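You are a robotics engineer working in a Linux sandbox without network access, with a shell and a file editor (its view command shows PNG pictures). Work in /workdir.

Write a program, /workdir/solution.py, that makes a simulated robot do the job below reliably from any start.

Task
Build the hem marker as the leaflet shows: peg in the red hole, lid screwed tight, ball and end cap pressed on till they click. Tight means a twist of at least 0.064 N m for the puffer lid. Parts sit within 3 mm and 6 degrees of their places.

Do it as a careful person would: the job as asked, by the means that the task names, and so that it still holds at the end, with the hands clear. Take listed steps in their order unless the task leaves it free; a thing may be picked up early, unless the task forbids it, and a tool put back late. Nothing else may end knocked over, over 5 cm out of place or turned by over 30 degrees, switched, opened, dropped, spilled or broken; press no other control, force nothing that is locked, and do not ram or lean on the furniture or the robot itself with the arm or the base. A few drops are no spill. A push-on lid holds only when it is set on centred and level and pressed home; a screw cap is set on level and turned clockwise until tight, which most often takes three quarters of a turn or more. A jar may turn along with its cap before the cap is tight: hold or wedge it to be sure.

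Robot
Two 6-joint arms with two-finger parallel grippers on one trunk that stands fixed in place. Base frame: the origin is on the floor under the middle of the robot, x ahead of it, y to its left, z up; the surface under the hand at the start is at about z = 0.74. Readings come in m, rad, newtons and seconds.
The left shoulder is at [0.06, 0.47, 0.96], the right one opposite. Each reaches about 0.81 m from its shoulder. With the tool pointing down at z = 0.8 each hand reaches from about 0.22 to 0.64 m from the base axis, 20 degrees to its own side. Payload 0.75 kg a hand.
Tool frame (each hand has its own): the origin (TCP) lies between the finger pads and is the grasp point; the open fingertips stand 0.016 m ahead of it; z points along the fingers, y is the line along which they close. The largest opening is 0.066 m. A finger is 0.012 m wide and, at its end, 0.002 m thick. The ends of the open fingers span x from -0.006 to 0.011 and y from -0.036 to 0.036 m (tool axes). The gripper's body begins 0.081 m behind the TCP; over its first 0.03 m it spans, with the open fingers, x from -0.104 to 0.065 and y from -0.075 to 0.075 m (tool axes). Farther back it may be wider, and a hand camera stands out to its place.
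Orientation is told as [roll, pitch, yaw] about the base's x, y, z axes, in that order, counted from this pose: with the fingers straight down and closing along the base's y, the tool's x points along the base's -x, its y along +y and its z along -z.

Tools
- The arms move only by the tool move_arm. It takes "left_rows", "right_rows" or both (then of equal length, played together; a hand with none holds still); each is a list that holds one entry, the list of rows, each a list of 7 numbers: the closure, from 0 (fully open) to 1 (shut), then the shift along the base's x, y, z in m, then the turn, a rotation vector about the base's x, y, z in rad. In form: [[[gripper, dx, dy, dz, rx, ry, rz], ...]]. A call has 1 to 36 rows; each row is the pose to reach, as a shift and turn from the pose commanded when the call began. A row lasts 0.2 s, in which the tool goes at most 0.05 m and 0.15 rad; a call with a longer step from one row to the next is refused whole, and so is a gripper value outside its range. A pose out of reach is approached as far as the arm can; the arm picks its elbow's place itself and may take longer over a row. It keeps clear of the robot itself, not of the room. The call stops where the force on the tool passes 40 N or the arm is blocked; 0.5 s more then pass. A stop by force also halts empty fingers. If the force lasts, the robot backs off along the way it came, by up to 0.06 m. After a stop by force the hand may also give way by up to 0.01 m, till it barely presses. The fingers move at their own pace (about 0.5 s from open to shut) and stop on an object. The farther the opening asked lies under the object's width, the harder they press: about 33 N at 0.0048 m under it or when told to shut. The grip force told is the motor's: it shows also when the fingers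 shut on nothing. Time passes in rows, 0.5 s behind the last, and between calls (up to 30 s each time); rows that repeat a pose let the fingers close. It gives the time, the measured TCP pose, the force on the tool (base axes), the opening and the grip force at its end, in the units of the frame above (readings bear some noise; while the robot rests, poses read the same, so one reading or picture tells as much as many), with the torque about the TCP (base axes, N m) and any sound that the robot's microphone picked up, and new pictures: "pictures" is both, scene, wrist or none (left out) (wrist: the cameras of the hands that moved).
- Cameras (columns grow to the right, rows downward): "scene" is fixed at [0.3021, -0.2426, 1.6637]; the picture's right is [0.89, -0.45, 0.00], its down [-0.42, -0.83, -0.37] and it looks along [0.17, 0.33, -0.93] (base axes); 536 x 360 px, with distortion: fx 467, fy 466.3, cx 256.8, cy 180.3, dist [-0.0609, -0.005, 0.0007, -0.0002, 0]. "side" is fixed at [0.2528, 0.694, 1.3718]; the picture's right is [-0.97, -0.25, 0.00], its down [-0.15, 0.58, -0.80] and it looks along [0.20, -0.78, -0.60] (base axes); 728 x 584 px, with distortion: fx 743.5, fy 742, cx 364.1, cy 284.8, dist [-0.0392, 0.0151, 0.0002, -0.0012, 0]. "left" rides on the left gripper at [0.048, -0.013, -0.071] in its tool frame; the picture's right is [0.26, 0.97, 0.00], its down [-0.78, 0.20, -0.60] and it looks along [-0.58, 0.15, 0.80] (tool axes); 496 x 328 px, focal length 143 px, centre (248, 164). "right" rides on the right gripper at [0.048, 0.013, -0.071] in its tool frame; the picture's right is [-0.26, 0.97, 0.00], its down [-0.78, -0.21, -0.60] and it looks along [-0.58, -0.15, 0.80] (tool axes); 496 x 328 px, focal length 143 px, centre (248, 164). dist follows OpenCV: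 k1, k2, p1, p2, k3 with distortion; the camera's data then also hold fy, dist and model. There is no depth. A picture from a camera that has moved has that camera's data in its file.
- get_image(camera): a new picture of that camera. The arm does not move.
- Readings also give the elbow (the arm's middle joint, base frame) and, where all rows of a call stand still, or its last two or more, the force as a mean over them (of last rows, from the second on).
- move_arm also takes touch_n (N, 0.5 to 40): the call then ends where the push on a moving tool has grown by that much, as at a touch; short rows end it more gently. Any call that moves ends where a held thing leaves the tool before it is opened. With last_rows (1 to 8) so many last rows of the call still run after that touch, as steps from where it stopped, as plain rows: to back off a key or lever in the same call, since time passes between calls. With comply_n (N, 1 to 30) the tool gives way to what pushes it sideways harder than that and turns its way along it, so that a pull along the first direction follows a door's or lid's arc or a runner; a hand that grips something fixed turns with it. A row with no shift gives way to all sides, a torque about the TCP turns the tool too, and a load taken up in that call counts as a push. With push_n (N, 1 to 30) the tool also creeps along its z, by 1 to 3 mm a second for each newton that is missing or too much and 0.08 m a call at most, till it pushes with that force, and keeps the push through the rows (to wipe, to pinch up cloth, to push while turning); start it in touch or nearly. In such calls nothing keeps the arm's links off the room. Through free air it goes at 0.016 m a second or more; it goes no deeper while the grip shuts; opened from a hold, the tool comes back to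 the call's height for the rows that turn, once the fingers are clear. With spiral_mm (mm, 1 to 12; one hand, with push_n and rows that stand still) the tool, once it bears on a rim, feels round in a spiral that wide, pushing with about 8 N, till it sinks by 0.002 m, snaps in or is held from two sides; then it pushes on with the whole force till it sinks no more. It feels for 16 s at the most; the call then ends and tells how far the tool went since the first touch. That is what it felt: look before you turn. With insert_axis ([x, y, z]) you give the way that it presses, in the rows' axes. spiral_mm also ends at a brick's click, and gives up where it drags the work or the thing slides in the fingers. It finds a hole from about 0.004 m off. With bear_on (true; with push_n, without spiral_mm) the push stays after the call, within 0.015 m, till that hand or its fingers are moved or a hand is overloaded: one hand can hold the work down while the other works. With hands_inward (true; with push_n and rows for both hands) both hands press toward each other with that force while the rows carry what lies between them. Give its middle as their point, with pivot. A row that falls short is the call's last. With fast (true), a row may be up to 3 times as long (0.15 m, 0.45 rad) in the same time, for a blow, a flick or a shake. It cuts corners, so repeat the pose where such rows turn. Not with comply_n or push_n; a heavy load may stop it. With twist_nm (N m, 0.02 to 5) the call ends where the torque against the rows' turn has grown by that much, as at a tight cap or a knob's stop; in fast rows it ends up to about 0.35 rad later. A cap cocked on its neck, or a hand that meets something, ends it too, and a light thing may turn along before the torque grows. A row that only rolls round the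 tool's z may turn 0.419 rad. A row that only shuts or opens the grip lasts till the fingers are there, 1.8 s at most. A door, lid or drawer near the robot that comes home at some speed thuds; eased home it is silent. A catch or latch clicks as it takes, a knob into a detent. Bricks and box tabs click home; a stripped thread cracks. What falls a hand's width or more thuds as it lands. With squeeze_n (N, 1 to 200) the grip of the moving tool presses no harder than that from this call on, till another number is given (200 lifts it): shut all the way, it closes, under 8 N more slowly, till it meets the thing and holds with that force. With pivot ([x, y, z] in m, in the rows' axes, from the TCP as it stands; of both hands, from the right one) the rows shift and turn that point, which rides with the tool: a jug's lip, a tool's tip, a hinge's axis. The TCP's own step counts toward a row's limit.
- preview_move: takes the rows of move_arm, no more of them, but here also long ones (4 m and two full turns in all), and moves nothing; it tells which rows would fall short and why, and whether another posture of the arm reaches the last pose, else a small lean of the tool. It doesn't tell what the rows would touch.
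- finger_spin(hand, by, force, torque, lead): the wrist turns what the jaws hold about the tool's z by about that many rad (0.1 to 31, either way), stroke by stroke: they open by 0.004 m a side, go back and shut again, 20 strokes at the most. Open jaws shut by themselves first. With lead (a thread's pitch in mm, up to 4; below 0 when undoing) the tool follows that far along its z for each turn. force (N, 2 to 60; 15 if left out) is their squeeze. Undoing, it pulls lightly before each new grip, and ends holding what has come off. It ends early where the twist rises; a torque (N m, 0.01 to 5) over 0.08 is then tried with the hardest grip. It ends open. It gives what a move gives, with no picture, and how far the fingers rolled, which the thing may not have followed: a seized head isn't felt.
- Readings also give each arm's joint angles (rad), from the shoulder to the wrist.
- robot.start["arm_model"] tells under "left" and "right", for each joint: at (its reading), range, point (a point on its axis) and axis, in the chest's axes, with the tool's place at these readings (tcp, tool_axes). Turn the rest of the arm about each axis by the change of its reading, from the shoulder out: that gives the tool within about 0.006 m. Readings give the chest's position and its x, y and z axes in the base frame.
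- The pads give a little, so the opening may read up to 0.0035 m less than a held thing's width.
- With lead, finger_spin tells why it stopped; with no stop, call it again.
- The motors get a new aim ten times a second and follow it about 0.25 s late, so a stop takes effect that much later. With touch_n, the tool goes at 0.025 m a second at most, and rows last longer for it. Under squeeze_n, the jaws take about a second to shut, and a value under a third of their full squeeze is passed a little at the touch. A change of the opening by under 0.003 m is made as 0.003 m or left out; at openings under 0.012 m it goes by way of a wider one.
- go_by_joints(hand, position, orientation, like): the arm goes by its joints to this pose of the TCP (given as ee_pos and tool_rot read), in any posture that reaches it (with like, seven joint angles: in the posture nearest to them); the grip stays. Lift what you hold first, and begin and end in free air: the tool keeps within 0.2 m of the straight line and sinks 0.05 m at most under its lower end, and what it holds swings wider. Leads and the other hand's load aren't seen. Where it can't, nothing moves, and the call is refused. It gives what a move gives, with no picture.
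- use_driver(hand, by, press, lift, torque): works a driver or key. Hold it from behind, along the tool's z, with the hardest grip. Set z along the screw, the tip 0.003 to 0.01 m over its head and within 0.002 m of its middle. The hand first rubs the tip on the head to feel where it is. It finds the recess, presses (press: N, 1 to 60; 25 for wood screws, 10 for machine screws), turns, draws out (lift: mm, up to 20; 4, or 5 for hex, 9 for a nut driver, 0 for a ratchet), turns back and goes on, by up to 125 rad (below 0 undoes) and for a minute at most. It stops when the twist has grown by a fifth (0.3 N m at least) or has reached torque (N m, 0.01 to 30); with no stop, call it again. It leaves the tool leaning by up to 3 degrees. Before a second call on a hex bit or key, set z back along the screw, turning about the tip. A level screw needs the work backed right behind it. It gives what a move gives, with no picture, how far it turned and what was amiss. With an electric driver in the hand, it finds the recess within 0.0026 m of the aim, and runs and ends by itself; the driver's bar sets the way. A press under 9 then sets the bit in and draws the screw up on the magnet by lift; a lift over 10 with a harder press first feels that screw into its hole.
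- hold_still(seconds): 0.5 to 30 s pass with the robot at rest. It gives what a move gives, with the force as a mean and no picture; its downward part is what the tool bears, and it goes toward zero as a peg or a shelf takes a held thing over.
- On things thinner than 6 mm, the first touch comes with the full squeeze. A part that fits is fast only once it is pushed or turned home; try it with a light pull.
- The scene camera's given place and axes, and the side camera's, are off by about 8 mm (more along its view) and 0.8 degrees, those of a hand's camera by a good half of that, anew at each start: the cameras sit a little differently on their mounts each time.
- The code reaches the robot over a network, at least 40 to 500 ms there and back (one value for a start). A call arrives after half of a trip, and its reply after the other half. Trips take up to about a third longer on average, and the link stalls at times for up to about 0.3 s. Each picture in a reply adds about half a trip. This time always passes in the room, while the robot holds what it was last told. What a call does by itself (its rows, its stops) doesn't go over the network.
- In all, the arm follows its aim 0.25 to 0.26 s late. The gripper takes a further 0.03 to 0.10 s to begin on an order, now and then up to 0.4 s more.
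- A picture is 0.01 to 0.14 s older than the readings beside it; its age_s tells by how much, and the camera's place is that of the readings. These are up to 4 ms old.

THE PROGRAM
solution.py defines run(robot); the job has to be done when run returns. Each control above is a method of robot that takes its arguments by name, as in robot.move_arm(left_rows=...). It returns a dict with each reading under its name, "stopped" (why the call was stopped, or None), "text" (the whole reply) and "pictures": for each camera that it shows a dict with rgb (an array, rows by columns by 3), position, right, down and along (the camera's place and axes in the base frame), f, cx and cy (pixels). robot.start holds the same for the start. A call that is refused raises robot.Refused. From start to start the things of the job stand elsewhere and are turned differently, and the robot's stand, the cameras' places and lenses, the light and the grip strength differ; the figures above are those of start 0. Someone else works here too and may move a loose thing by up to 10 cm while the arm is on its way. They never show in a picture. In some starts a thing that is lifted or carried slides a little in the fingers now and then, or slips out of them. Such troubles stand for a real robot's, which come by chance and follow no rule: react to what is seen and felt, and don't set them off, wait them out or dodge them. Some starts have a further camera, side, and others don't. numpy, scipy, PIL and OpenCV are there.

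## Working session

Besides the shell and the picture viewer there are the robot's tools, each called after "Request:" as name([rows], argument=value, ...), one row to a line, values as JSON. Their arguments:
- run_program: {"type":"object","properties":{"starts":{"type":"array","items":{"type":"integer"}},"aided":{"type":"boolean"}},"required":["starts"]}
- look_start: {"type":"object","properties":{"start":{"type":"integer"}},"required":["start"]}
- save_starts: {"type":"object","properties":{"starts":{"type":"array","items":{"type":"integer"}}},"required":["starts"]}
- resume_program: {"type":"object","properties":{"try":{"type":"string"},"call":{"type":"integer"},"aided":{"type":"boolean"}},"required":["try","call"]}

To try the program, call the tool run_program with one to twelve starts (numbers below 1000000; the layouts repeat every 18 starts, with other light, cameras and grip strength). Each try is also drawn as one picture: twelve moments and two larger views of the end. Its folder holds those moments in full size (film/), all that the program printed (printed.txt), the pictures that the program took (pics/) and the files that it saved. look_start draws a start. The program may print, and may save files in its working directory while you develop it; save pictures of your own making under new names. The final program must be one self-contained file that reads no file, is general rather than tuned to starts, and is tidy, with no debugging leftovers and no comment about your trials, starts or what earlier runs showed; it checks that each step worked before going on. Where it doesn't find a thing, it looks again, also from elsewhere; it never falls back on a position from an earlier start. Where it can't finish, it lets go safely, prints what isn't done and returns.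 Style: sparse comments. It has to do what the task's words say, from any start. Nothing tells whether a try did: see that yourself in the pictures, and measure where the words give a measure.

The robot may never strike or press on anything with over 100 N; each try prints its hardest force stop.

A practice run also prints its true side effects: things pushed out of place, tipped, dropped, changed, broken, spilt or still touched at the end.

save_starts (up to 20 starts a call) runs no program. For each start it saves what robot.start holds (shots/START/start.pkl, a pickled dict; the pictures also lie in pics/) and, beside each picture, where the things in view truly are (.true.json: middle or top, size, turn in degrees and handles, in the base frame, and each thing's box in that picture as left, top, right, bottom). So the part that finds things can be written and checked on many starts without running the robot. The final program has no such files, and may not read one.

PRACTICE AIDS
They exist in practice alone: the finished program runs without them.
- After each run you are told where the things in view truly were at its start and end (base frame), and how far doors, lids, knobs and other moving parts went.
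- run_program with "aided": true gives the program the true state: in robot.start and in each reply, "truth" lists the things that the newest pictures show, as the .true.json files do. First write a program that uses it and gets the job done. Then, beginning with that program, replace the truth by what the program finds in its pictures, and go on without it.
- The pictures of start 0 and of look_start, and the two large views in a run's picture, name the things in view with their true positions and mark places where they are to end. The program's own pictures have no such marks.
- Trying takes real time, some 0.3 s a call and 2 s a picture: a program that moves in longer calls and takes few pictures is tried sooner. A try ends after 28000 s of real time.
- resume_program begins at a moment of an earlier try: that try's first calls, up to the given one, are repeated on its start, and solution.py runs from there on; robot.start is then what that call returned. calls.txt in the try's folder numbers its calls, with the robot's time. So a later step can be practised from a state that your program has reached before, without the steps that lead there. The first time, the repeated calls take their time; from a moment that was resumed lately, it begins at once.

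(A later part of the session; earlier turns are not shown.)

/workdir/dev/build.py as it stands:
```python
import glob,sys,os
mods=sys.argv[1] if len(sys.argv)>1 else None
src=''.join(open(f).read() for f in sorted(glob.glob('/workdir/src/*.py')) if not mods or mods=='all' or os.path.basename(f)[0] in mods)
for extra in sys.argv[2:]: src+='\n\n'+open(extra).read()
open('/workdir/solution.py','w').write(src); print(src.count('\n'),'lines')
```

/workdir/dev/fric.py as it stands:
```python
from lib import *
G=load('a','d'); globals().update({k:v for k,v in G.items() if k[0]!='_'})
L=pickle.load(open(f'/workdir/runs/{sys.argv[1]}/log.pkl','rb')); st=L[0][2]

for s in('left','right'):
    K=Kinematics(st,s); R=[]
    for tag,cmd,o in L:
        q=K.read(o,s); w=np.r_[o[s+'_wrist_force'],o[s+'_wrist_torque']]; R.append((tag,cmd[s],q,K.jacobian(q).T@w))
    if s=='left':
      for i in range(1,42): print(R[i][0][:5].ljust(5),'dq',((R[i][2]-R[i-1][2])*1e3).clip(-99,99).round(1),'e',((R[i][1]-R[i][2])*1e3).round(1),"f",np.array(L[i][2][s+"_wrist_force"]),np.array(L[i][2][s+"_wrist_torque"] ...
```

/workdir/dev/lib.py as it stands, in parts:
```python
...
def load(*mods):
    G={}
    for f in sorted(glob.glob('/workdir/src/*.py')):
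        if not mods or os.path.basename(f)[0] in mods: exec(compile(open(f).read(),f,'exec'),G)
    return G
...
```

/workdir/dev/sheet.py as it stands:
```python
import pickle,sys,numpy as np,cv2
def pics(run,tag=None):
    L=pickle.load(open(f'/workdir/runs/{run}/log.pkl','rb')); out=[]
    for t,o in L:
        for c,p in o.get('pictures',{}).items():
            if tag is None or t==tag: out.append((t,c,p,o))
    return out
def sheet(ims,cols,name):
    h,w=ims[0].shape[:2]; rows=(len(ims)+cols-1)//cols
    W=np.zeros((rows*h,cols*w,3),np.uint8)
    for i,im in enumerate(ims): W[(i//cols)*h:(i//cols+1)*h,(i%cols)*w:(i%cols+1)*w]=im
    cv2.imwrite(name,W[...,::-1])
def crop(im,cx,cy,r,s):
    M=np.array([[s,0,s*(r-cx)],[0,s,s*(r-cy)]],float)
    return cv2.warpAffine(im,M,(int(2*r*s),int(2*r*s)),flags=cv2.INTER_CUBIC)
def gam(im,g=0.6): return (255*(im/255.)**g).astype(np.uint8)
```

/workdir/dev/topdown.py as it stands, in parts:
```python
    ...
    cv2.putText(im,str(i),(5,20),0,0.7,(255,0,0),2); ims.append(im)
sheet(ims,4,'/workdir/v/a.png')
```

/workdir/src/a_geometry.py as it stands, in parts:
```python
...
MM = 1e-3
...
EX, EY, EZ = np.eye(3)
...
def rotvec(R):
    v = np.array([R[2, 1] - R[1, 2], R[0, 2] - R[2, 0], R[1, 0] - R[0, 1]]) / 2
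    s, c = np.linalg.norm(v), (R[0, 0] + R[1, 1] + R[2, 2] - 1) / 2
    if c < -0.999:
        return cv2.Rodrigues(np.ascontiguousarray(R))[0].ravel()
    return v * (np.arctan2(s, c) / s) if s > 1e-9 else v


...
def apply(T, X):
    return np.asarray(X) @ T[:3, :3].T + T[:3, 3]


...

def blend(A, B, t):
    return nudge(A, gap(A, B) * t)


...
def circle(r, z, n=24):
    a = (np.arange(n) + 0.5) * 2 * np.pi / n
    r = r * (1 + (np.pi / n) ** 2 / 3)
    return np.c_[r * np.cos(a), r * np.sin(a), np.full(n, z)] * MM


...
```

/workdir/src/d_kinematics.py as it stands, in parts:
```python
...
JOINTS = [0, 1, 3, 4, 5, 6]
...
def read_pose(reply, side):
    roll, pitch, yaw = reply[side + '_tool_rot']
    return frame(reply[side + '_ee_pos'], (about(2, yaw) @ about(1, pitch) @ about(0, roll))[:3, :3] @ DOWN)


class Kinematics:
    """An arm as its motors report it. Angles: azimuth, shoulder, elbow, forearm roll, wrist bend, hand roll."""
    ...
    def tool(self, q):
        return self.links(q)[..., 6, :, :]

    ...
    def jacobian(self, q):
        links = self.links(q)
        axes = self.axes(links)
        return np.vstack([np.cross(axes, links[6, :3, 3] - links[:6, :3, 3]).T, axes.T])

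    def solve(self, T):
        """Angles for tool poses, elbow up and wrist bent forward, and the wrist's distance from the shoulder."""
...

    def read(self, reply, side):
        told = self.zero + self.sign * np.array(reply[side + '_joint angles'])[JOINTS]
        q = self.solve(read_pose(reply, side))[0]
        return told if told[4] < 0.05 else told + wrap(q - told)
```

```bash
cd /workdir/dev; sed -i 's/^print(L\[3\].*$//; s/,.u.,R\[i\]\[3\])/,"f",np.array(L[i][2][s+"_wrist_force"]),np.array(L[i][2][s+"_wrist_torque"]))/; s/range(1,32)/range(1,42)/; s/.clip(-99,99).round()/.clip(-99,99).round(1)/' fric.py; python3 fric.py 008_start1
```

```text
go    dq [ 99.  -99.   99.   -0.9 -99.   99. ] e [  4.3 -24.   -0.5   0.6  -4.    8. ] f [ 3.5 -3.4  0.4] [-0.01  0.06  0.06]
mid   dq [ 99.  99. -99. -99.  69. -99.] e [  4.   -6.  -17.4  -4.7   1.2  -4.9] f [-4.4  2.3 -0.3] [ 0.04  0.04 -0.09]
big   dq [ 99.   99.  -99.  -99.   76.7 -99. ] e [  3.6  -8.1 -17.7  -4.6  -1.2  -4.2] f [-6.4  3.2 -2.6] [-0.02  0.01 -0.07]
small dq [  8.5  -0.4 -25.    6.9   9.7   2.3] e [  3.4 -27.6  -9.1  -1.2  -3.6   8.3] f [ 1.2 -0.8  0.5] [-0.03  0.09  0.04]
small dq [-10.7  26.   26.7 -13.8 -15.9  -7.6] e [ -5.6 -11.8   1.4  -5.1  -3.6 -10.6] f [ 1.1 -0.2  1.7] [ 0.08 -0.01 -0.08]
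small dq [ 11.5 -21.1 -22.4  12.5  19.5  17.7] e [  1.9 -34.2 -12.3   1.1  -4.1  -1.1] f [-0.2 -0.5 -1.5] [-0.05 -0.01  0.02]
inc   dq [ 1.2 -1.6 -8.1  1.2 -2.2 -0.6] e [  3.2 -34.6  -6.7   0.6   0.5   0.8] f [ 5.7 -2.8  0.2] [-0.01  0.08 -0.04]
small dq [-11.8  18.1  36.5 -14.4 -24.6 -21.2] e [-4.7 -8.6 -6.5 -5.4  3.2 -7.4] f [-0.5  0.3  1.4] [ 0.07  0.05 -0.07]
inc   dq [-1.   0.5  1.5 -0.  -2.2 -0.4] e [-4.9 -6.8 -6.  -7.3  3.2 -8.4] f [ 1.7 -0.5  1.6] [ 0.07  0.04 -0.07]
still dq [-0.3 -0.6  2.3 -0.  -1.7  0.2] e [-4.5 -6.2 -8.3 -7.3  4.9 -8.6] f [ 1.6 -0.3  1.6] [ 0.08  0.01 -0.06]
mid   dq [ 56.2 -99.   99.  -99.  -99.   99. ] e [  2.4 -30.1   0.5  -6.6  -7.7   1.3] f [ 4.2 -2.1  0. ] [ 0.08  0.1  -0.02]
big   dq [ 61.4 -99.   99.  -99.  -99.   99. ] e [  4.2 -24.5   0.5  -2.9  -6.4   2.1] f [ 5.1 -1.6  0.1] [-0.02  0.09 -0.02]
small dq [-0.   1.1 19.7 -7.3 -0.2 -9.5] e [-1.9 -3.9 -3.5 -3.1  2.4 -4.6] f [0.2 0.5 1.3] [ 0.05  0.03 -0.12]
small dq [ 13.3 -25.6 -15.3  12.1 -17.5  24.7] e [  2.2 -21.9 -19.7   0.2  -0.2   0.9] f [ 0.5 -0.2 -2.1] [-0.04  0.04 -0.02]
small dq [-13.2  23.8  16.9 -21.9  20.3 -23.7] e [-2.7 -5.  -4.1  0.4  3.  -6. ] f [1.2 0.1 2.1] [ 0.04  0.03 -0.06]
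inc   dq [-1.8  2.2  1.5 -0.2  6.  -8. ] e [-2.7 -6.1 -3.8 -1.4 -0.8  0.7] f [0.2 0.3 0.7] [ 0.   -0.05 -0.03]
small dq [ 12.6 -24.9 -19.4  27.  -23.6  28. ] e [  6.2 -20.  -18.5  -2.   -0.1   3.6] f [ 0.6 -1.1 -2.5] [-0.03  0.06 -0.03]
inc   dq [ 4.7 -0.5 -2.8  2.6  3.4 -2.2] e [  3.5 -20.6 -16.9  -2.3  -4.2   8.8] f [-0.7  0.5 -2.7] [-0.07 -0.04  0.04]
still dq [-0.7 -1.  -0.1  1.5 -2.4 -2.4] e [  4.2 -19.6 -16.8  -3.8  -1.9  11.2] f [-0.8  0.3 -1.8] [-0.01 -0.05  0.07]
mid   dq [ 33.9  99.  -99.   99.   99.   99. ] e [  4.   -5.8 -17.5  -5.8  -3.6   8.3] f [-5.   0.  -1.2] [-0.05  0.01  0.07]
big   dq [ 33.1  99.  -99.   93.1  99.   99. ] e [  4.6  -6.2 -20.6  -1.6   1.4   8.2] f [-6.7  1.7 -1.2] [ 0.   -0.04  0.1 ]
small dq [ 0.4 21.6 -2.4 12.7 11.4 -4.6] e [-4.4 -8.2 -2.8 -4.   0.2 -4.6] f [0.1 0.7 0.8] [-0.07 -0.01 -0.01]
small dq [ 10.1 -19.  -20.1 -23.  -19.2  24.4] e [  1.9 -30.6 -16.8  -3.8   0.7   2.8] f [ 2.5 -1.  -1.3] [0.09 0.07 0.04]
small dq [ -6.9  18.3  19.9  22.9  18.4 -17.8] e [ -6.1 -10.3   0.7  -1.8  -0.7  -7.3] f [ 1.9 -0.5  1.1] [ 0.02 -0.04 -0.04]
inc   dq [-2.1  3.9  1.   3.3  3.6 -7.7] e [ -5.1 -11.8   1.   -3.6  -3.3  -1.3] f [1.3 0.  1.6] [-0.05 -0.02 -0.02]
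small dq [  5.9 -14.9 -28.9 -18.8 -17.4  24.1] e [  5.6 -34.   -6.7  -8.8  -3.6   6.7] f [ 5.5 -0.6 -0.7] [ 0.08  0.04 -0.01]
inc   dq [ 3.1 -5.9 -0.6 -4.  -5.5  9.3] e [  3.5 -29.6  -7.8  -7.2   0.9  -0. ] f [ 6.  -1.4  0.4] [ 0.07  0.06 -0.03]
still dq [ 0.2 -0.5  0.4  0.   0.1  0.1] e [  3.3 -29.2  -8.3  -7.2   0.7  -0.1] f [ 5.1 -1.1  0.2] [ 0.09  0.08 -0.01]
mid   dq [-82.4  -0.3  12.3  99.  -50.4  99. ] e [ -5.4 -26.3  -6.6  -1.9  -4.6   1.9] f [ 0.8 -0.5 -0.5] [-0.09 -0.02  0.09]
big   dq [-91.    0.3  16.8  99.  -60.2  99. ] e [ -5.4 -24.1  -9.4  -1.5  -0.2   6.3] f [ 1.9 -1.2 -0.8] [-0.01  0.    0.06]
small dq [ 4.3  3.7 12.1  6.   7.9 18.8] e [ 2.4 -7.  -3.   3.1  0.2 -1.4] f [ 0.1 -1.   2.3] [0.02 0.05 0.1 ]
small dq [-12.8 -18.3 -15.8 -11.8 -15.8 -15.7] e [ -5.6 -28.3 -22.1  -3.6  -0.3  -8.5] f [ 0.   0.7 -1.4] [ 0.1   0.02 -0.09]
small dq [ 8.7 22.4 13.4 11.3 14.5 21. ] e [ 0.9 -9.5 -3.5  3.8  1.9 -1. ] f [ 0.4 -0.8  1.9] [0.   0.   0.05]
inc   dq [-0.3 -0.7  4.6  6.6 -0.7 -0.7] e [ 2.8 -5.9 -6.3 -1.4  4.7  0.3] f [0.4 0.4 1.3] [-0.01  0.02  0.01]
small dq [ -9.4 -20.7 -28.9 -19.8 -14.3 -27.6] e [ -3.2 -31.6 -14.1  -6.4  -3.4  -2.5] f [ 1.9  0.5 -2.3] [ 0.05  0.05 -0.01]
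inc   dq [-0.5 -3.3  1.7 -2.  -3.1 -0.7] e [ -4.1 -30.3 -17.6  -5.3  -1.2  -4.7] f [ 1.   0.2 -3.2] [ 0.03 -0.03 -0.09]
still dq [-0.6  1.  -3.2  0.3  2.  -1.3] e [ -3.4 -31.3 -14.3  -5.6  -3.2  -3.4] f [ 1.1  0.2 -2.4] [ 0.01 -0.07 -0.04]
mid   dq [-99. -99.  99.  99. -99. -99.] e [ -6.8 -24.4  -1.5   2.6  -5.7  -9.7] f [ 4.9 -2.6  0.6] [ 0.05  0.04 -0.06]
big   dq [-99. -99.  99.  99. -99. -99.] e [ -7.8 -18.9   0.6   6.3  -5.4 -16.9] f [ 3.5 -2.4  1. ] [ 0.13  0.02 -0.06]
small dq [ 2.1  0.9 24.8 11.1  2.7  1.3] e [ 0.6 -1.  -5.7  3.9  1.3 -4.1] f [-0.5 -0.9  2.6] [0.06 0.03 0.05]
small dq [-17.4 -27.  -24.9 -14.2 -13.4 -32.2] e [ -4.3 -15.7 -18.2  -2.   -6.1  -2.2] f [-0.6  0.2 -3.1] [0.06 0.02 0.01]
```

```bash
cd /workdir/dev; cat > fric2.py <<'E'
from lib import *
G=load('a','d'); globals().update({k:v for k,v in G.items() if k[0]!='_'})
for run in sys.argv[1:]:
  L=pickle.load(open(f'/workdir/runs/{run}/log.pkl','rb')); st=L[0][2]
  for s in('left','right'):
    K=Kinematics(st,s); D=[]; E=[]
    for tag,cmd,o in L:
        told=K.zero+K.sign*np.array(o[s+'_joint angles'])[JOINTS]; T=read_pose(o,s); T2=K.tool(told)
        D.append(np.r_[T[:3,3]-T2[:3,3],rotvec(T[:3,:3]@T2[:3,:3].T)]); E.append(K.read(o,s)-told)
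    D=np.array(D)*1e3; E=np.array(E)*1e3; print(s,D.mean(0),D.std(0),E.mean(0),E.std(0))
    print(np.sort(np.array([o[s+'_joint angles'][0] for t,c,o in L]))[:14]*1000)
    for i in range(1,len(L)):
        if L[i][0]=='still' and i<50: print(' still',(np.array(L[i][2][s+'_joint angles'])-L[i-1][2][s+'_joint angles'])*1e3,(np.array(L[i][2][s+'_ee_pos'])-L[i-1][2][s+'_ee_pos'])*1e3,(np.array(L[i][2][s+'_tool_rot'])-L[i-1][2][s+'_tool_rot'])*1e3)
E
python3 fric2.py 008_start1
```

```text
left [-0.04 -0.07  0.04 -0.53  0.39  0.04] [0.25 0.27 0.34 1.01 1.07 0.96] [ 0.07  0.07 -0.15 -0.62  0.27  0.06] [0.65 0.96 1.49 1.04 1.44 1.2 ]
[185. 185. 185. 188. 192. 194. 194. 194. 227. 260. 260. 264. 265. 265.]
 still [1. 0. 0. 2. 0. 0. 0.] [-0.2 -0.1 -0.4] [0. 0. 0.]
 still [0. 0. 0. 0. 0. 0. 0.] [0.3 0.  0.5] [-2. -1.  1.]
 still [ 0. -2.  0.  0.  0.  0.  0.] [-0.1  0.1  0.1] [0. 0. 0.]
 still [ 0.  0.  0. -2.  0.  0.  0.] [ 0.2 -0.4  0.5] [0. 0. 0.]
 still [ 0. -2.  0.  0.  0.  0.  0.] [ 0.  -0.1  0.3] [ 1. -2.  0.]
right [-0.01 -0.03  0.06  0.49  0.05 -0.22] [0.2  0.26 0.34 1.11 1.04 0.93] [-0.25 -0.26  0.31  0.53 -0.15 -0.18] [0.61 0.76 1.06 0.93 1.14 0.92]
[211. 211. 211. 213. 222. 225. 225. 227. 248. 248. 250. 250. 257. 258.]
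 still [1. 0. 0. 0. 0. 0. 0.] [0.1 0.3 0.5] [-1. -2.  0.]
 still [ 0.  0.  0. -2. -2.  0.  0.] [0.2 0.1 0.2] [ 0. -2.  0.]
 still [ 0. -2.  0.  5. -1. -4.  0.] [-0.1 -0.3 -0.2] [ 2. -2.  1.]
 still [0. 0. 0. 0. 0. 0. 0.] [-0.1 -0.1 -0.3] [0. 0. 0.]
 still [-2.  0.  0.  0.  0.  0.  0.] [ 0.2  0.  -0.4] [0. 0. 0.]
```

```bash
cd /workdir; python3 - <<'E'
import re
s=open('src/d_kinematics.py').read()
i=s.index("    def read(self")
s=s[:i]+'''    def read(self, reply, side):
        """The angles that agree best with the joint readings and the tool pose reading."""
        q = self.zero + self.sign * np.array(reply[side + '_joint angles'])[JOINTS]
        weight = 1 / np.array([0.12 * MM] * 3 + [0.9e-3] * 3)
        J = self.jacobian(q) * weight[:, None]
        miss = offset(self.tool(q), read_pose(reply, side)) * weight
        return q + np.linalg.solve(J.T @ J + np.eye(6) / 0.6e-3 ** 2, J.T @ miss)

    def load(self, q):
        """Roughly the torques that the arm's weight puts on its joints."""
        links = self.links(q)
        axes, torque = self.axes(links), np.zeros(6)
        for k, mass, at in ((1, 0.8, (0.2, 0, 0)), (2, 0.73, (0.19, 0, 0)), (4, 0.11, (0.03, 0, 0)), (6, 0.7, (-0.01, 0, -0.1))):
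            n = min(k + 1, 6)
            torque[:n] += (axes[:n] * np.cross(apply(links[k], at) - links[:n, :3, 3], -9.81 * mass * EZ)).sum(1)
        return torque
'''
open('src/d_kinematics.py','w').write(s)
s=open('src/a_geometry.py').read()
s=s.replace('''def blend(''','''def offset(A, B):
    """The shift and turn from A to B in the base's axes."""
    return np.r_[B[:3, 3] - A[:3, 3], rotvec(B[:3, :3] @ A[:3, :3].T)]


def blend(''')
open('src/a_geometry.py','w').write(s)
E
cd dev; cat > fric3.py <<'E'
from lib import *
import matplotlib; matplotlib.use('Agg'); import matplotlib.pyplot as plt
G=load('a','d'); globals().update({k:v for k,v in G.items() if k[0]!='_'})
fig,ax=plt.subplots(4,6,figsize=(18,11)); k=0
for run in sys.argv[1:]:
  L=pickle.load(open(f'/workdir/runs/{run}/log.pkl','rb')); st=L[0][2]
  for s in('left','right'):
    K=Kinematics(st,s); q=np.array([K.read(o,s) for t,c,o in L]); c=np.array([c[s] for t,c,o in L]); tag=np.array([t for t,c,o in L]); g=np.array([K.load(x) for x in q])
    dq=np.diff(q,axis=0,prepend=q[:1]); e=(c-q)*1e3
    for j in range(6):
        for t,m in(('small','o'),('big','s'),('mid','s'),('inc','x')):
            for sg,col in((1,'r'),(-1,'b')):
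                i=(tag==t)&((dq if t!='inc' else np.roll(dq,1,0))[:,j]*sg>0.004)
                ax[k,j].plot(g[i,j] if j in(1,2,4) else np.nonzero(i)[0],e[i,j],col+m,ms=4,mfc='none' if m=='s' else col)
    k+=1
plt.tight_layout(); plt.savefig('/workdir/v/a.png',dpi=85)
E
python3 fric3.py 008_start1 008_start4
```

```text
Traceback (most recent call last):
  File "/workdir/dev/fric3.py", line 2, in <module>
    import matplotlib; matplotlib.use('Agg'); import matplotlib.pyplot as plt
    ^^^^^^^^^^^^^^^^^
ModuleNotFoundError: No module named 'matplotlib'
```

View /workdir/v/a.png

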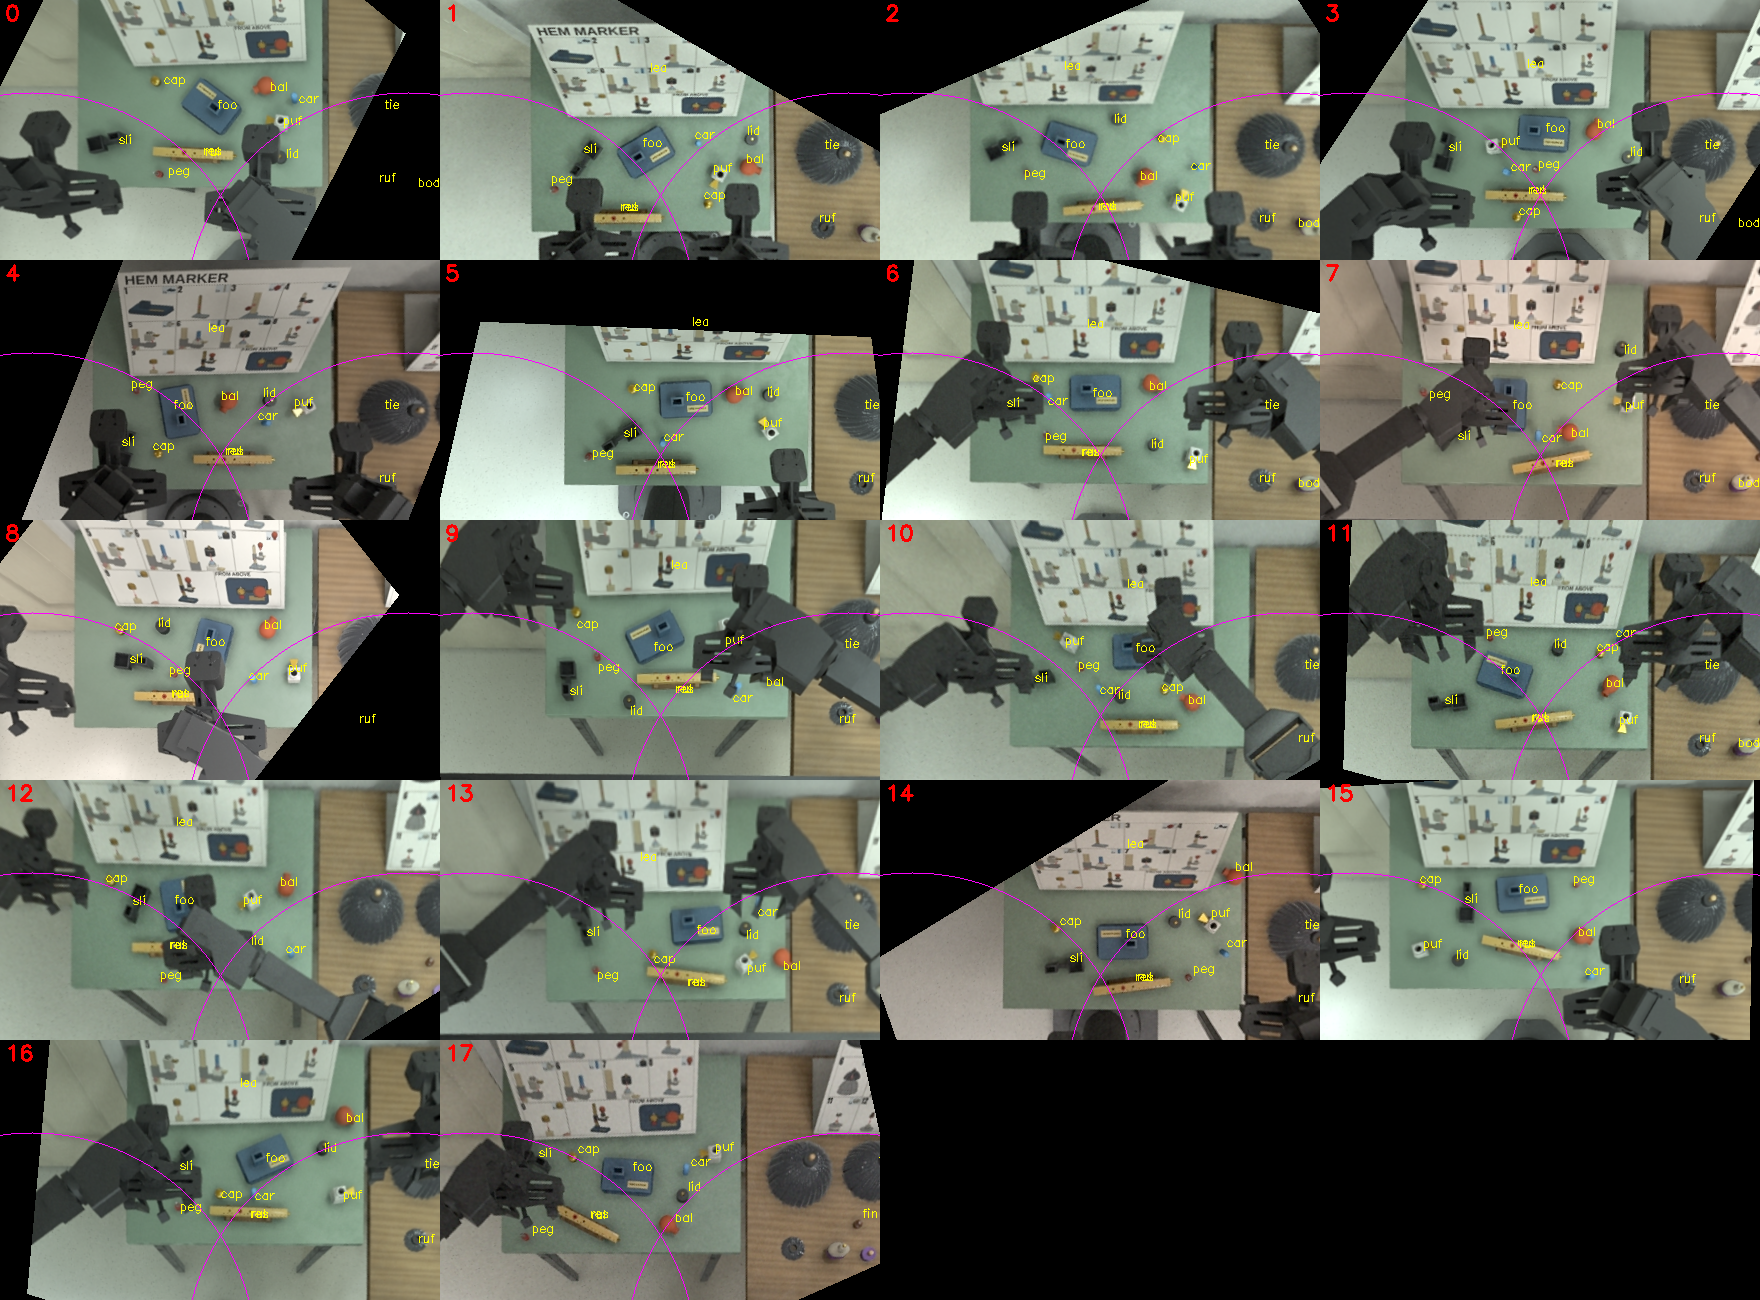

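```bash
cd /workdir/dev; cat >> sheet.py <<'E'
def plot(series,w=260,h=200):
    im=np.full((h,w,3),255,np.uint8); X=np.concatenate([np.asarray(s[0],float) for s in series]); Y=np.concatenate([np.asarray(s[1],float) for s in series])
    x0,x1,y0,y1=X.min(),X.max()+1e-9,Y.min(),Y.max()+1e-9
    for x,y,c,m in series:
        for a,b in zip(x,y):
            p=(int(35+(a-x0)/(x1-x0)*(w-42)),int(h-20-(b-y0)/(y1-y0)*(h-28)))
            cv2.circle(im,p,2,c,-1) if m=='o' else cv2.drawMarker(im,p,c,{'x':1,'s':4}[m],5)
    for t,p in((f'{y1:.3g}',(0,12)),(f'{y0:.3g}',(0,h-20)),(f'{x0:.3g}',(30,h-4)),(f'{x1:.3g}',(w-35,h-4))): cv2.putText(im,t,p,0,0.35,(0,0,0))
    cv2.rectangle(im,(0,0),(w-1,h-1),(150,150,150)); return im
E
cat > fric3.py <<'E'
from lib import *
G=load('a','d'); globals().update({k:v for k,v in G.items() if k[0]!='_'})
ims=[]
for run in sys.argv[1:]:
  L=pickle.load(open(f'/workdir/runs/{run}/log.pkl','rb')); st=L[0][2]
  for s in('left','right'):
    K=Kinematics(st,s); q=np.array([K.read(o,s) for t,c,o in L]); c=np.array([c[s] for t,c,o in L]); tag=np.array([t for t,c,o in L]); g=np.array([K.load(x) for x in q])
    dq=np.diff(q,axis=0,prepend=q[:1]); e=(c-q)*1e3
    for j in range(6):
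        S=[]
        for t,m in(('small','o'),('big','s'),('mid','s'),('inc','x')):
            for sg,col in((1,(255,0,0)),(-1,(0,0,255))):
                i=(tag==t)&((dq if t!='inc' else np.roll(dq,1,0))[:,j]*sg>0.004)
                S.append((g[i,j] if j in(1,2,4) else np.nonzero(i)[0],e[i,j],col,m))
        ims.append(plot(S))
sheet(ims,6,'/workdir/v/a.png')
E
python3 fric3.py 008_start1 008_start4
```

```text
(no output)
```

View /workdir/v/a.png

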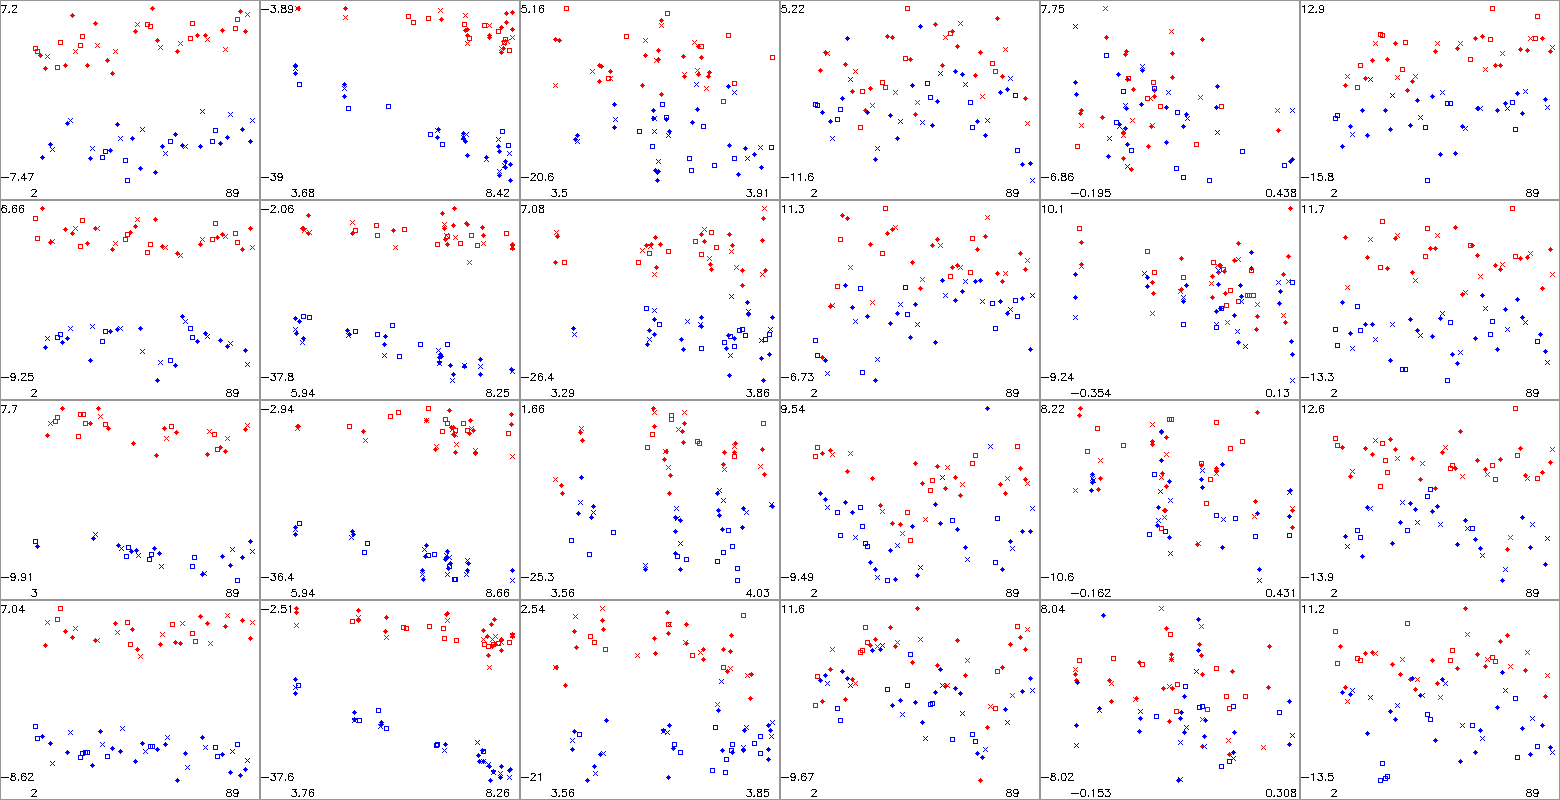

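```bash
cd /workdir/dev; cat > fric4.py <<'E'
from lib import *
G=load('a','d'); globals().update({k:v for k,v in G.items() if k[0]!='_'})
ims=[]
for run in sys.argv[1:]:
  L=pickle.load(open(f'/workdir/runs/{run}/log.pkl','rb')); st=L[0][2]
  for s in('left','right'):
    K=Kinematics(st,s); q=np.array([K.read(o,s) for t,c,o in L]); c=np.array([c[s] for t,c,o in L]); tag=np.array([t for t,c,o in L]); g=np.array([K.load(x) for x in q])
    dq=np.diff(q,axis=0,prepend=q[:1]); e=(c-q)*1e3; sg=np.sign(dq)*(np.abs(dq)>0.004)
    for i in range(len(L)):
        if tag[i] in('inc','still'): sg[i]=sg[i-1]
    res=np.zeros_like(e); out=[]
    for j in range(6):
        A=np.c_[g[:,j],sg[:,j],sg[:,j]*g[:,j]] if j==1 else np.c_[g[:,j],sg[:,j]] if j in(2,4) else sg[:,j:j+1]
        i=(sg[:,j]!=0)&(np.arange(len(L))>1); x=np.linalg.lstsq(A[i],e[i,j],rcond=None)[0]; res[:,j]=e[:,j]-A@x; out.append((x,res[i,j].std().round(1)))
    print(run,s,*out)
    ok=(sg!=0).all(1)&(np.arange(len(L))>1); r=np.array([K.jacobian(q[i])@res[i] for i in range(len(L))]); print('   cart',r[ok].std(0), 'diff',np.diff(r[ok],axis=0).std(0)/1.41)
    for j in range(6): ims.append(plot([(np.nonzero(ok&(tag==t))[0],r[ok&(tag==t),j],col,'o') for t,col in(('small',(0,0,0)),('big',(255,0,0)),('inc',(0,0,255)),('still',(0,200,0)))]))
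sheet(ims,6,'/workdir/v/a.png')
E
python3 fric4.py 008_start1 008_start4
```

```text
008_start1 left (array([4.28]), np.float64(1.4)) (array([-2.66,  2.2 ,  1.26]), np.float64(2.1)) (array([-2.27,  5.65]), np.float64(3.5)) (array([2.43]), np.float64(3.1)) (array([-5.25,  0.58]), np.float64(3.1)) (array([5.15]), np.float64(3.2))
   cart [0.72 0.59 0.93 2.78 3.9  2.35] diff [0.6  0.48 0.76 1.87 3.37 2.21]
008_start1 right (array([4.7]), np.float64(1.1)) (array([-2.74,  0.09,  1.68]), np.float64(2.0)) (array([-2.48,  7.91]), np.float64(3.4)) (array([2.59]), np.float64(3.0)) (array([-6.89,  1.31]), np.float64(3.0)) (array([5.64]), np.float64(2.9))
   cart [0.49 0.62 1.04 3.1  2.95 2.35] diff [0.39 0.39 0.83 2.3  2.76 1.97]
008_start4 left (array([6.26]), np.float64(1.2)) (array([-2.61,  1.61,  1.42]), np.float64(2.1)) (array([-2.84,  6.29]), np.float64(3.7)) (array([2.55]), np.float64(3.6)) (array([-6.76,  1.63]), np.float64(3.6)) (array([4.76]), np.float64(3.6))
   cart [0.5  0.66 0.86 3.06 2.98 2.43] diff [0.37 0.45 0.57 1.92 2.64 2.15]
008_start4 right (array([5.43]), np.float64(1.1)) (array([-2.78,  2.88,  1.27]), np.float64(1.8)) (array([-2.56,  6.35]), np.float64(2.9)) (array([2.01]), np.float64(3.8)) (array([-7.17,  1.54]), np.float64(3.2)) (array([4.36]), np.float64(3.6))
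   cart [0.52 0.51 0.81 3.16 3.39 2.55] diff [0.45 0.4  0.55 2.43 2.71 2.14]
```

View /workdir/v/a.png

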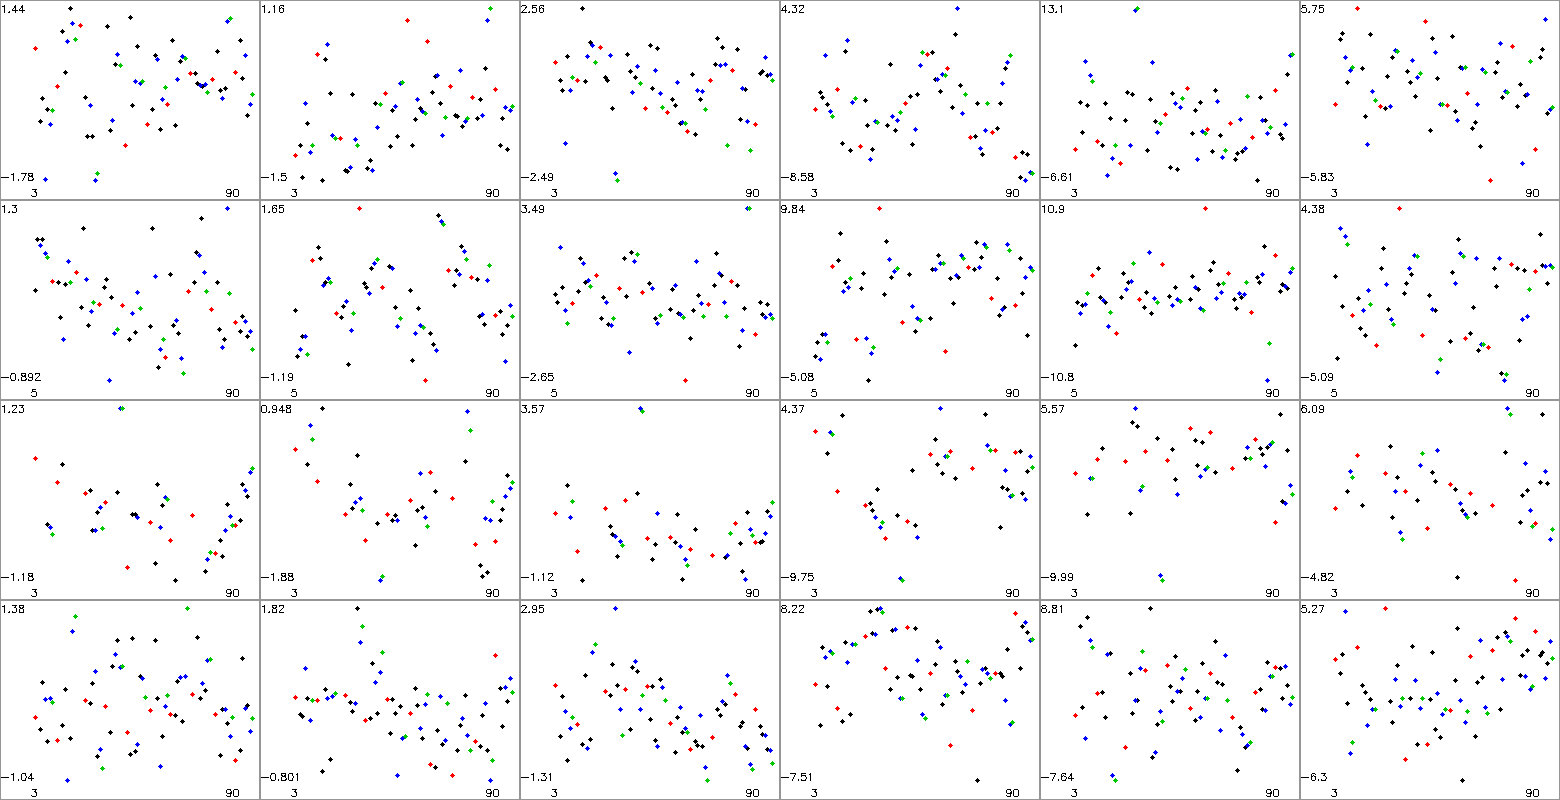

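```bash
cd /workdir; cat > dev/x_rep.py <<'E'
import pickle
def run(robot):
    np.set_printoptions(suppress=True, precision=1, linewidth=180)
    s='left'; K=Kinematics(robot.start,s); p=[0.45,0.15,0.95]
    o=robot.go_by_joints(hand=s,position=p,orientation=[-0.3,-0.3,0]); T0=read_pose(o,s); q0=K.read(o,s); log=[]
    def mv(tag,d,n=1,hold=1,**k):
        t=np.arange(1,n+1)/n; t=np.r_[1-(1-t)**2,np.ones(hold)]
        o=robot.move_arm(left_rows=[[[0.]+list(map(float,np.array(d)*x*1e-3)) for x in t]],**k); log.append((tag,o))
        print(tag,offset(T0,read_pose(o,s))*1e3,(K.read(o,s)-q0)*1e3,o['clock'])
    D=np.array([15,12,-20,40,40,60.])
    for i in range(7): mv('B',D,5); mv('A',-D,5)
    for i in range(4): mv('B6',D,5,6); mv('A6',-D,5,6)
    mv('B',D,5)
    for i in range(10): mv('tiny',D*0.0005)
    for i in range(10): mv('0.01',D*0.01)
    for i in range(10): mv('0.05',D*0.05)
    for i in range(6): mv('zero',D*0)
    for i in range(8): mv('touch',D*0.05,touch_n=20)
    pickle.dump(log,open('log.pkl','wb'))
E
python3 dev/build.py ad dev/x_rep.py
```

```text
282 lines
```

Request:
run_program(starts=[1])

```text
start 1: the program ran to its end; ended at 93 s after 68 calls; force stops 0; side effects: none; picture: runs/009_start1/film.png
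truly, at the start (base frame, m): marker foot middle [0.484, 0.044, 0.76], turned -60.0 degrees; marker rule middle [0.324, 0.097, 0.76], turned -180.0 degrees; height peg middle [0.393, 0.273, 0.761], turned 26.0 degrees; marker slider middle [0.469, 0.192, 0.761], turned -35.0 degrees; chalk puffer middle [0.421, -0.132, 0.762], turned 152.0 degrees; chalk cartridge middle [0.505, -0.085, 0.762], turned 79.0 degrees; puffer lid middle [0.514, -0.217, 0.754], turned -175.0 degrees; puffer ball middle [0.444, -0.213, 0.759], turned 160.0 degrees; end cap middle [0.355, -0.109, 0.748], turned -77.0 degrees; rule rest middle [0.324, 0.101, 0.747], turned -90.0 degrees; hem marker leaflet middle [0.67, 0.027, 0.873], turned -90.0 degrees; neck ruff middle [0.295, -0.395, 0.745], turned 90.0 degrees; largest tulle tier middle [0.48, -0.41, 0.796], turned 90.0 degrees
truly, at the end (base frame, m): marker foot middle [0.484, 0.044, 0.76], turned -60.0 degrees; marker rule middle [0.324, 0.097, 0.76], turned -180.0 degrees; height peg middle [0.393, 0.273, 0.761], turned 26.0 degrees; marker slider middle [0.469, 0.192, 0.761], turned -35.0 degrees; chalk puffer middle [0.421, -0.132, 0.762], turned 152.0 degrees; chalk cartridge middle [0.505, -0.085, 0.762], turned 79.0 degrees; puffer lid middle [0.514, -0.217, 0.754], turned -175.0 degrees; puffer ball middle [0.444, -0.213, 0.759], turned 160.0 degrees; end cap middle [0.355, -0.109, 0.748], turned -77.0 degrees; rule rest middle [0.324, 0.101, 0.747], turned -90.0 degrees; hem marker leaflet middle [0.67, 0.027, 0.873], turned -90.0 degrees; neck ruff middle [0.295, -0.395, 0.745], turned 90.0 degrees; largest tulle tier middle [0.48, -0.41, 0.796], turned 90.0 degrees
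01 [ 13.2  14.2 -14.6  35.2  31.6  56.4] [ 31.5  44.5 -28.3  25.   28.1 -38.8] 65.5
0.01 [ 13.3  14.  -14.5  35.2  31.6  56.4] [ 31.4  44.5 -28.7  24.9  28.  -38.8] 66.5
0.01 [ 13.5  14.  -14.5  35.2  31.6  56.4] [ 31.6  44.7 -28.9  25.   27.8 -38.8] 67.5
0.01 [ 13.6  13.9 -14.4  35.2  31.6  56.4] [ 31.5  44.9 -29.6  25.   28.  -38.8] 68.4
0.01 [ 13.7  13.9 -14.4  35.2  31.6  56.4] [ 31.6  45.  -29.7  25.   27.9 -38.8] 69.4
0.05 [ 14.1  14.5 -16.5  42.   35.8  59.1] [ 32.3  51.4 -33.9  27.9  33.  -40.4] 70.3
0.05 [ 15.2  15.7 -16.6  41.9  35.8  62.1] [ 35.3  51.7 -34.1  28.3  32.8 -41.9] 71.3
0.05 [ 15.2  16.3 -18.6  46.7  40.9  63.2] [ 35.6  56.8 -36.9  30.3  37.8 -43.9] 72.3
0.05 [ 16.3  16.7 -18.6  44.7  39.   66.7] [ 37.1  57.6 -37.8  31.9  35.2 -46.9] 73.2
0.05 [ 16.8  16.4 -19.   44.7  37.   68.8] [ 37.2  59.2 -38.4  32.   32.9 -47.3] 74.2
0.05 [ 17.1  17.5 -21.1  51.4  43.1  68.4] [ 38.5  64.6 -41.7  35.   39.6 -48.7] 75.2
0.05 [ 18.3  18.2 -22.6  50.2  44.3  77.1] [ 40.8  68.2 -41.7  35.1  35.7 -54.2] 76.1
0.05 [ 19.1  18.2 -23.7  56.9  50.5  78.7] [ 40.9  76.1 -52.4  38.6  47.1 -56.7] 77.1
0.05 [ 20.   19.6 -25.2  57.8  51.6  80.9] [ 44.2  79.3 -52.6  38.6  46.8 -56.3] 78.0
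0.05 [ 20.9  20.8 -27.1  61.5  55.8  84.7] [ 46.7  83.2 -52.9  40.   46.9 -59.7] 79.0
zero [ 21.1  20.8 -27.   61.6  53.8  84.8] [ 46.9  83.6 -54.   40.3  47.1 -59.7] 80.0
zero [ 21.2  20.7 -26.9  61.5  53.8  86.8] [ 47.   84.1 -54.7  40.1  47.1 -60.2] 80.9
zero [ 21.4  20.6 -26.8  61.5  53.8  86.8] [ 47.   84.2 -55.1  40.1  47.  -60.2] 81.9
zero [ 21.5  20.6 -26.7  61.5  53.8  86.8] [ 47.1  84.3 -55.7  40.2  47.2 -60.2] 82.8
zero [ 21.7  20.5 -26.7  59.6  53.8  86.3] [ 47.2  84.5 -56.   39.9  46.8 -60.1] 83.8
zero [ 21.8  20.5 -26.6  59.6  51.8  86.4] [ 47.2  84.4 -56.1  40.2  46.5 -60. ] 84.8
touch [ 22.   20.3 -26.5  59.6  51.8  86.4] [ 47.1  84.4 -56.   40.2  44.9 -60. ] 85.7
touch [ 22.   20.8 -28.2  62.1  59.2  96.9] [ 47.4  90.  -60.9  42.1  52.2 -72. ] 86.8
touch [ 23.   21.8 -28.   62.1  57.2  96.9] [ 50.   89.7 -60.7  42.2  50.5 -68.3] 87.7
touch [ 23.9  22.7 -30.3  64.   59.3  99.3] [ 52.7  95.  -61.4  42.   49.1 -68.2] 88.7
touch [ 24.7  22.8 -31.2  69.6  65.5 100.6] [ 53.1 101.  -69.8  44.3  58.8 -71.7] 89.7
touch [ 24.8  22.8 -31.3  69.6  65.5 100.6] [ 53.1 101.8 -70.4  44.3  58.8 -71.7] 90.6
touch [ 26.3  24.  -33.1  72.4  66.8 106.2] [ 56.2 106.3 -72.3  46.7  58.4 -73.5] 91.6
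touch [ 26.7  23.9 -33.3  72.4  66.8 106.2] [ 56.2 108.4 -75.   47.2  59.2 -74.9] 92.5
```

```bash
cd /workdir; head -40 runs/009_start1/printed.txt
```

```text
B [ 11.3  13.7 -14.1  31.4  33.5  53.3] [ 30.5  39.3 -21.2  17.9  24.5 -32.3] 3.5
A [ 2.7  2.3 -0.9  1.9 -4.   4.5] [ 5.7  1.4  1.4  4.  -5.4  0. ] 5.2
B [ 10.5  12.5 -13.4  30.5  31.5  50.1] [ 27.7  37.6 -20.6  17.9  23.  -32.2] 7.0
A [ 2.1  2.1  0.   1.9 -2.   4.5] [ 4.9  0.4 -0.2  3.8 -1.6 -1.8] 8.7
B [ 11.5  13.3 -13.7  30.5  31.5  52.1] [ 30.5  38.4 -20.9  16.3  22.5 -30.2] 10.5
A [ 3.2  2.2  0.5 -0.  -2.   6. ] [ 7.4  1.4 -3.4 -0.1 -0.2  2.6] 12.3
B [ 11.9  13.3 -13.4  31.5  31.5  49.4] [ 30.4  39.8 -24.5  18.3  26.1 -29.8] 14.0
A [ 3.1  2.8 -0.5  3.9 -0.   5.1] [ 7.5  3.6 -3.8  2.2  2.1  1.9] 15.8
B [ 11.7  13.  -13.4  32.4  29.5  51.7] [ 29.6  39.6 -23.9  19.4  24.6 -32.1] 17.5
A [ 1.8  2.5  0.   1.9 -0.   2.5] [ 6.  -0.6  1.1  0.2 -0.1  3.2] 19.3
B [ 11.9  13.2 -13.7  30.5  30.5  51.1] [ 30.3  39.5 -22.4  18.   22.4 -30.2] 21.1
A [ 2.7  2.7 -1.1  5.8 -2.   4.6] [ 6.   1.7  1.5  5.2 -3.8 -0. ] 22.8
B [ 11.6  12.6 -14.8  32.5  29.5  49.7] [ 28.4  41.4 -21.4  19.6  19.5 -31.8] 24.6
A [ 2.5  2.6  0.3  1.  -2.   8.3] [ 7.1 -0.7  0.9  0.4 -2.2 -0.2] 26.3
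B6 [ 10.8  13.1 -13.1  32.4  33.5  51.6] [ 28.9  37.8 -22.7  18.2  28.  -32.3] 29.1
A6 [ 2.4  2.5  0.5  1.  -2.   6.3] [ 6.6 -0.6 -0.1  1.5 -1.5  1.4] 31.9
B6 [ 11.3  12.5 -13.6  33.4  31.5  49.9] [ 28.1  40.3 -25.   19.6  27.5 -32.8] 34.6
A6 [ 1.8  2.3  0.1 -1.9 -2.   5.5] [ 6.4 -2.6  5.2 -2.1 -6.9  2.9] 37.4
B6 [ 12.   13.3 -14.1  31.5  29.5  51.4] [ 30.2  39.9 -21.8  19.4  21.8 -31.9] 40.1
A6 [ 1.5  2.2 -0.4 -1.9 -2.   3.5] [ 5.7 -2.1  5.6 -1.9 -7.   3.2] 42.9
B6 [ 12.   13.7 -13.6  30.5  30.5  52.1] [ 31.5  39.3 -22.6  17.8  24.  -30.2] 45.6
A6 [ 1.8  2.2 -0.1  0.   0.   6. ] [ 5.7 -0.4  1.5 -0.1 -2.  -0. ] 48.4
B [ 11.5  13.3 -13.9  29.5  29.4  49.9] [ 29.9  38.1 -19.7  18.7  20.7 -30.1] 50.2
tiny [ 11.6  13.3 -13.8  29.5  29.4  49.9] [ 29.9  38.  -19.8  18.7  20.7 -30.1] 51.1
tiny [ 11.8  13.3 -13.6  29.6  28.4  49.9] [ 30.1  38.3 -21.   18.9  21.1 -30.1] 52.1
tiny [ 12.   13.2 -13.6  29.6  28.4  49.9] [ 30.   38.6 -21.3  19.3  20.9 -31.5] 53.1
tiny [ 12.   13.3 -13.5  29.6  28.4  49.9] [ 30.1  38.9 -21.7  19.3  21.1 -31.5] 54.0
tiny [ 12.2  13.3 -13.4  30.5  28.5  52.2] [ 30.4  39.1 -22.5  19.3  21.4 -32. ] 55.0
tiny [ 12.3  13.3 -13.4  30.5  28.5  52.2] [ 30.5  39.2 -22.6  19.4  21.3 -32. ] 55.9
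tiny [ 12.4  13.2 -13.3  30.5  28.5  52.2] [ 30.5  39.2 -22.8  19.4  21.2 -32. ] 56.9
tiny [ 12.5  13.2 -13.2  30.5  28.5  52.2] [ 30.9  39.2 -23.   19.1  21.2 -31.8] 57.9
tiny [ 12.9  13.3 -13.4  28.6  28.5  51.6] [ 31.4  39.7 -23.3  18.9  20.7 -31.6] 58.8
tiny [ 13.   13.3 -13.4  28.6  28.5  51.6] [ 31.5  40.2 -24.3  19.   21.1 -31.6] 59.8
0.01 [ 13.1  13.3 -13.3  28.6  28.5  51.6] [ 31.6  40.2 -24.4  19.   21.1 -31.6] 60.7
0.01 [ 12.7  14.4 -14.2  35.3  31.6  55.4] [ 31.4  42.1 -26.1  24.6  28.1 -37.1] 61.7
0.01 [ 12.8  14.4 -14.1  35.2  31.6  56.4] [ 31.6  42.3 -26.5  24.6  28.1 -37.3] 62.7
0.01 [ 12.9  14.3 -14.   35.2  31.6  56.4] [ 31.4  42.3 -26.8  24.9  28.1 -38.8] 63.6
0.01 [ 13.   14.3 -14.7  35.2  31.6  56.4] [ 31.5  44.4 -27.9  24.9  28.3 -38.8] 64.6
0.01 [ 13.2  14.2 -14.6  35.2  31.6  56.4] [ 31.5  44.5 -28.3  25.   28.1 -38.8] 65.5
0.01 [ 13.3  14.  -14.5  35.2  31.6  56.4] [ 31.4  44.5 -28.7  24.9  28.  -38.8] 66.5
```

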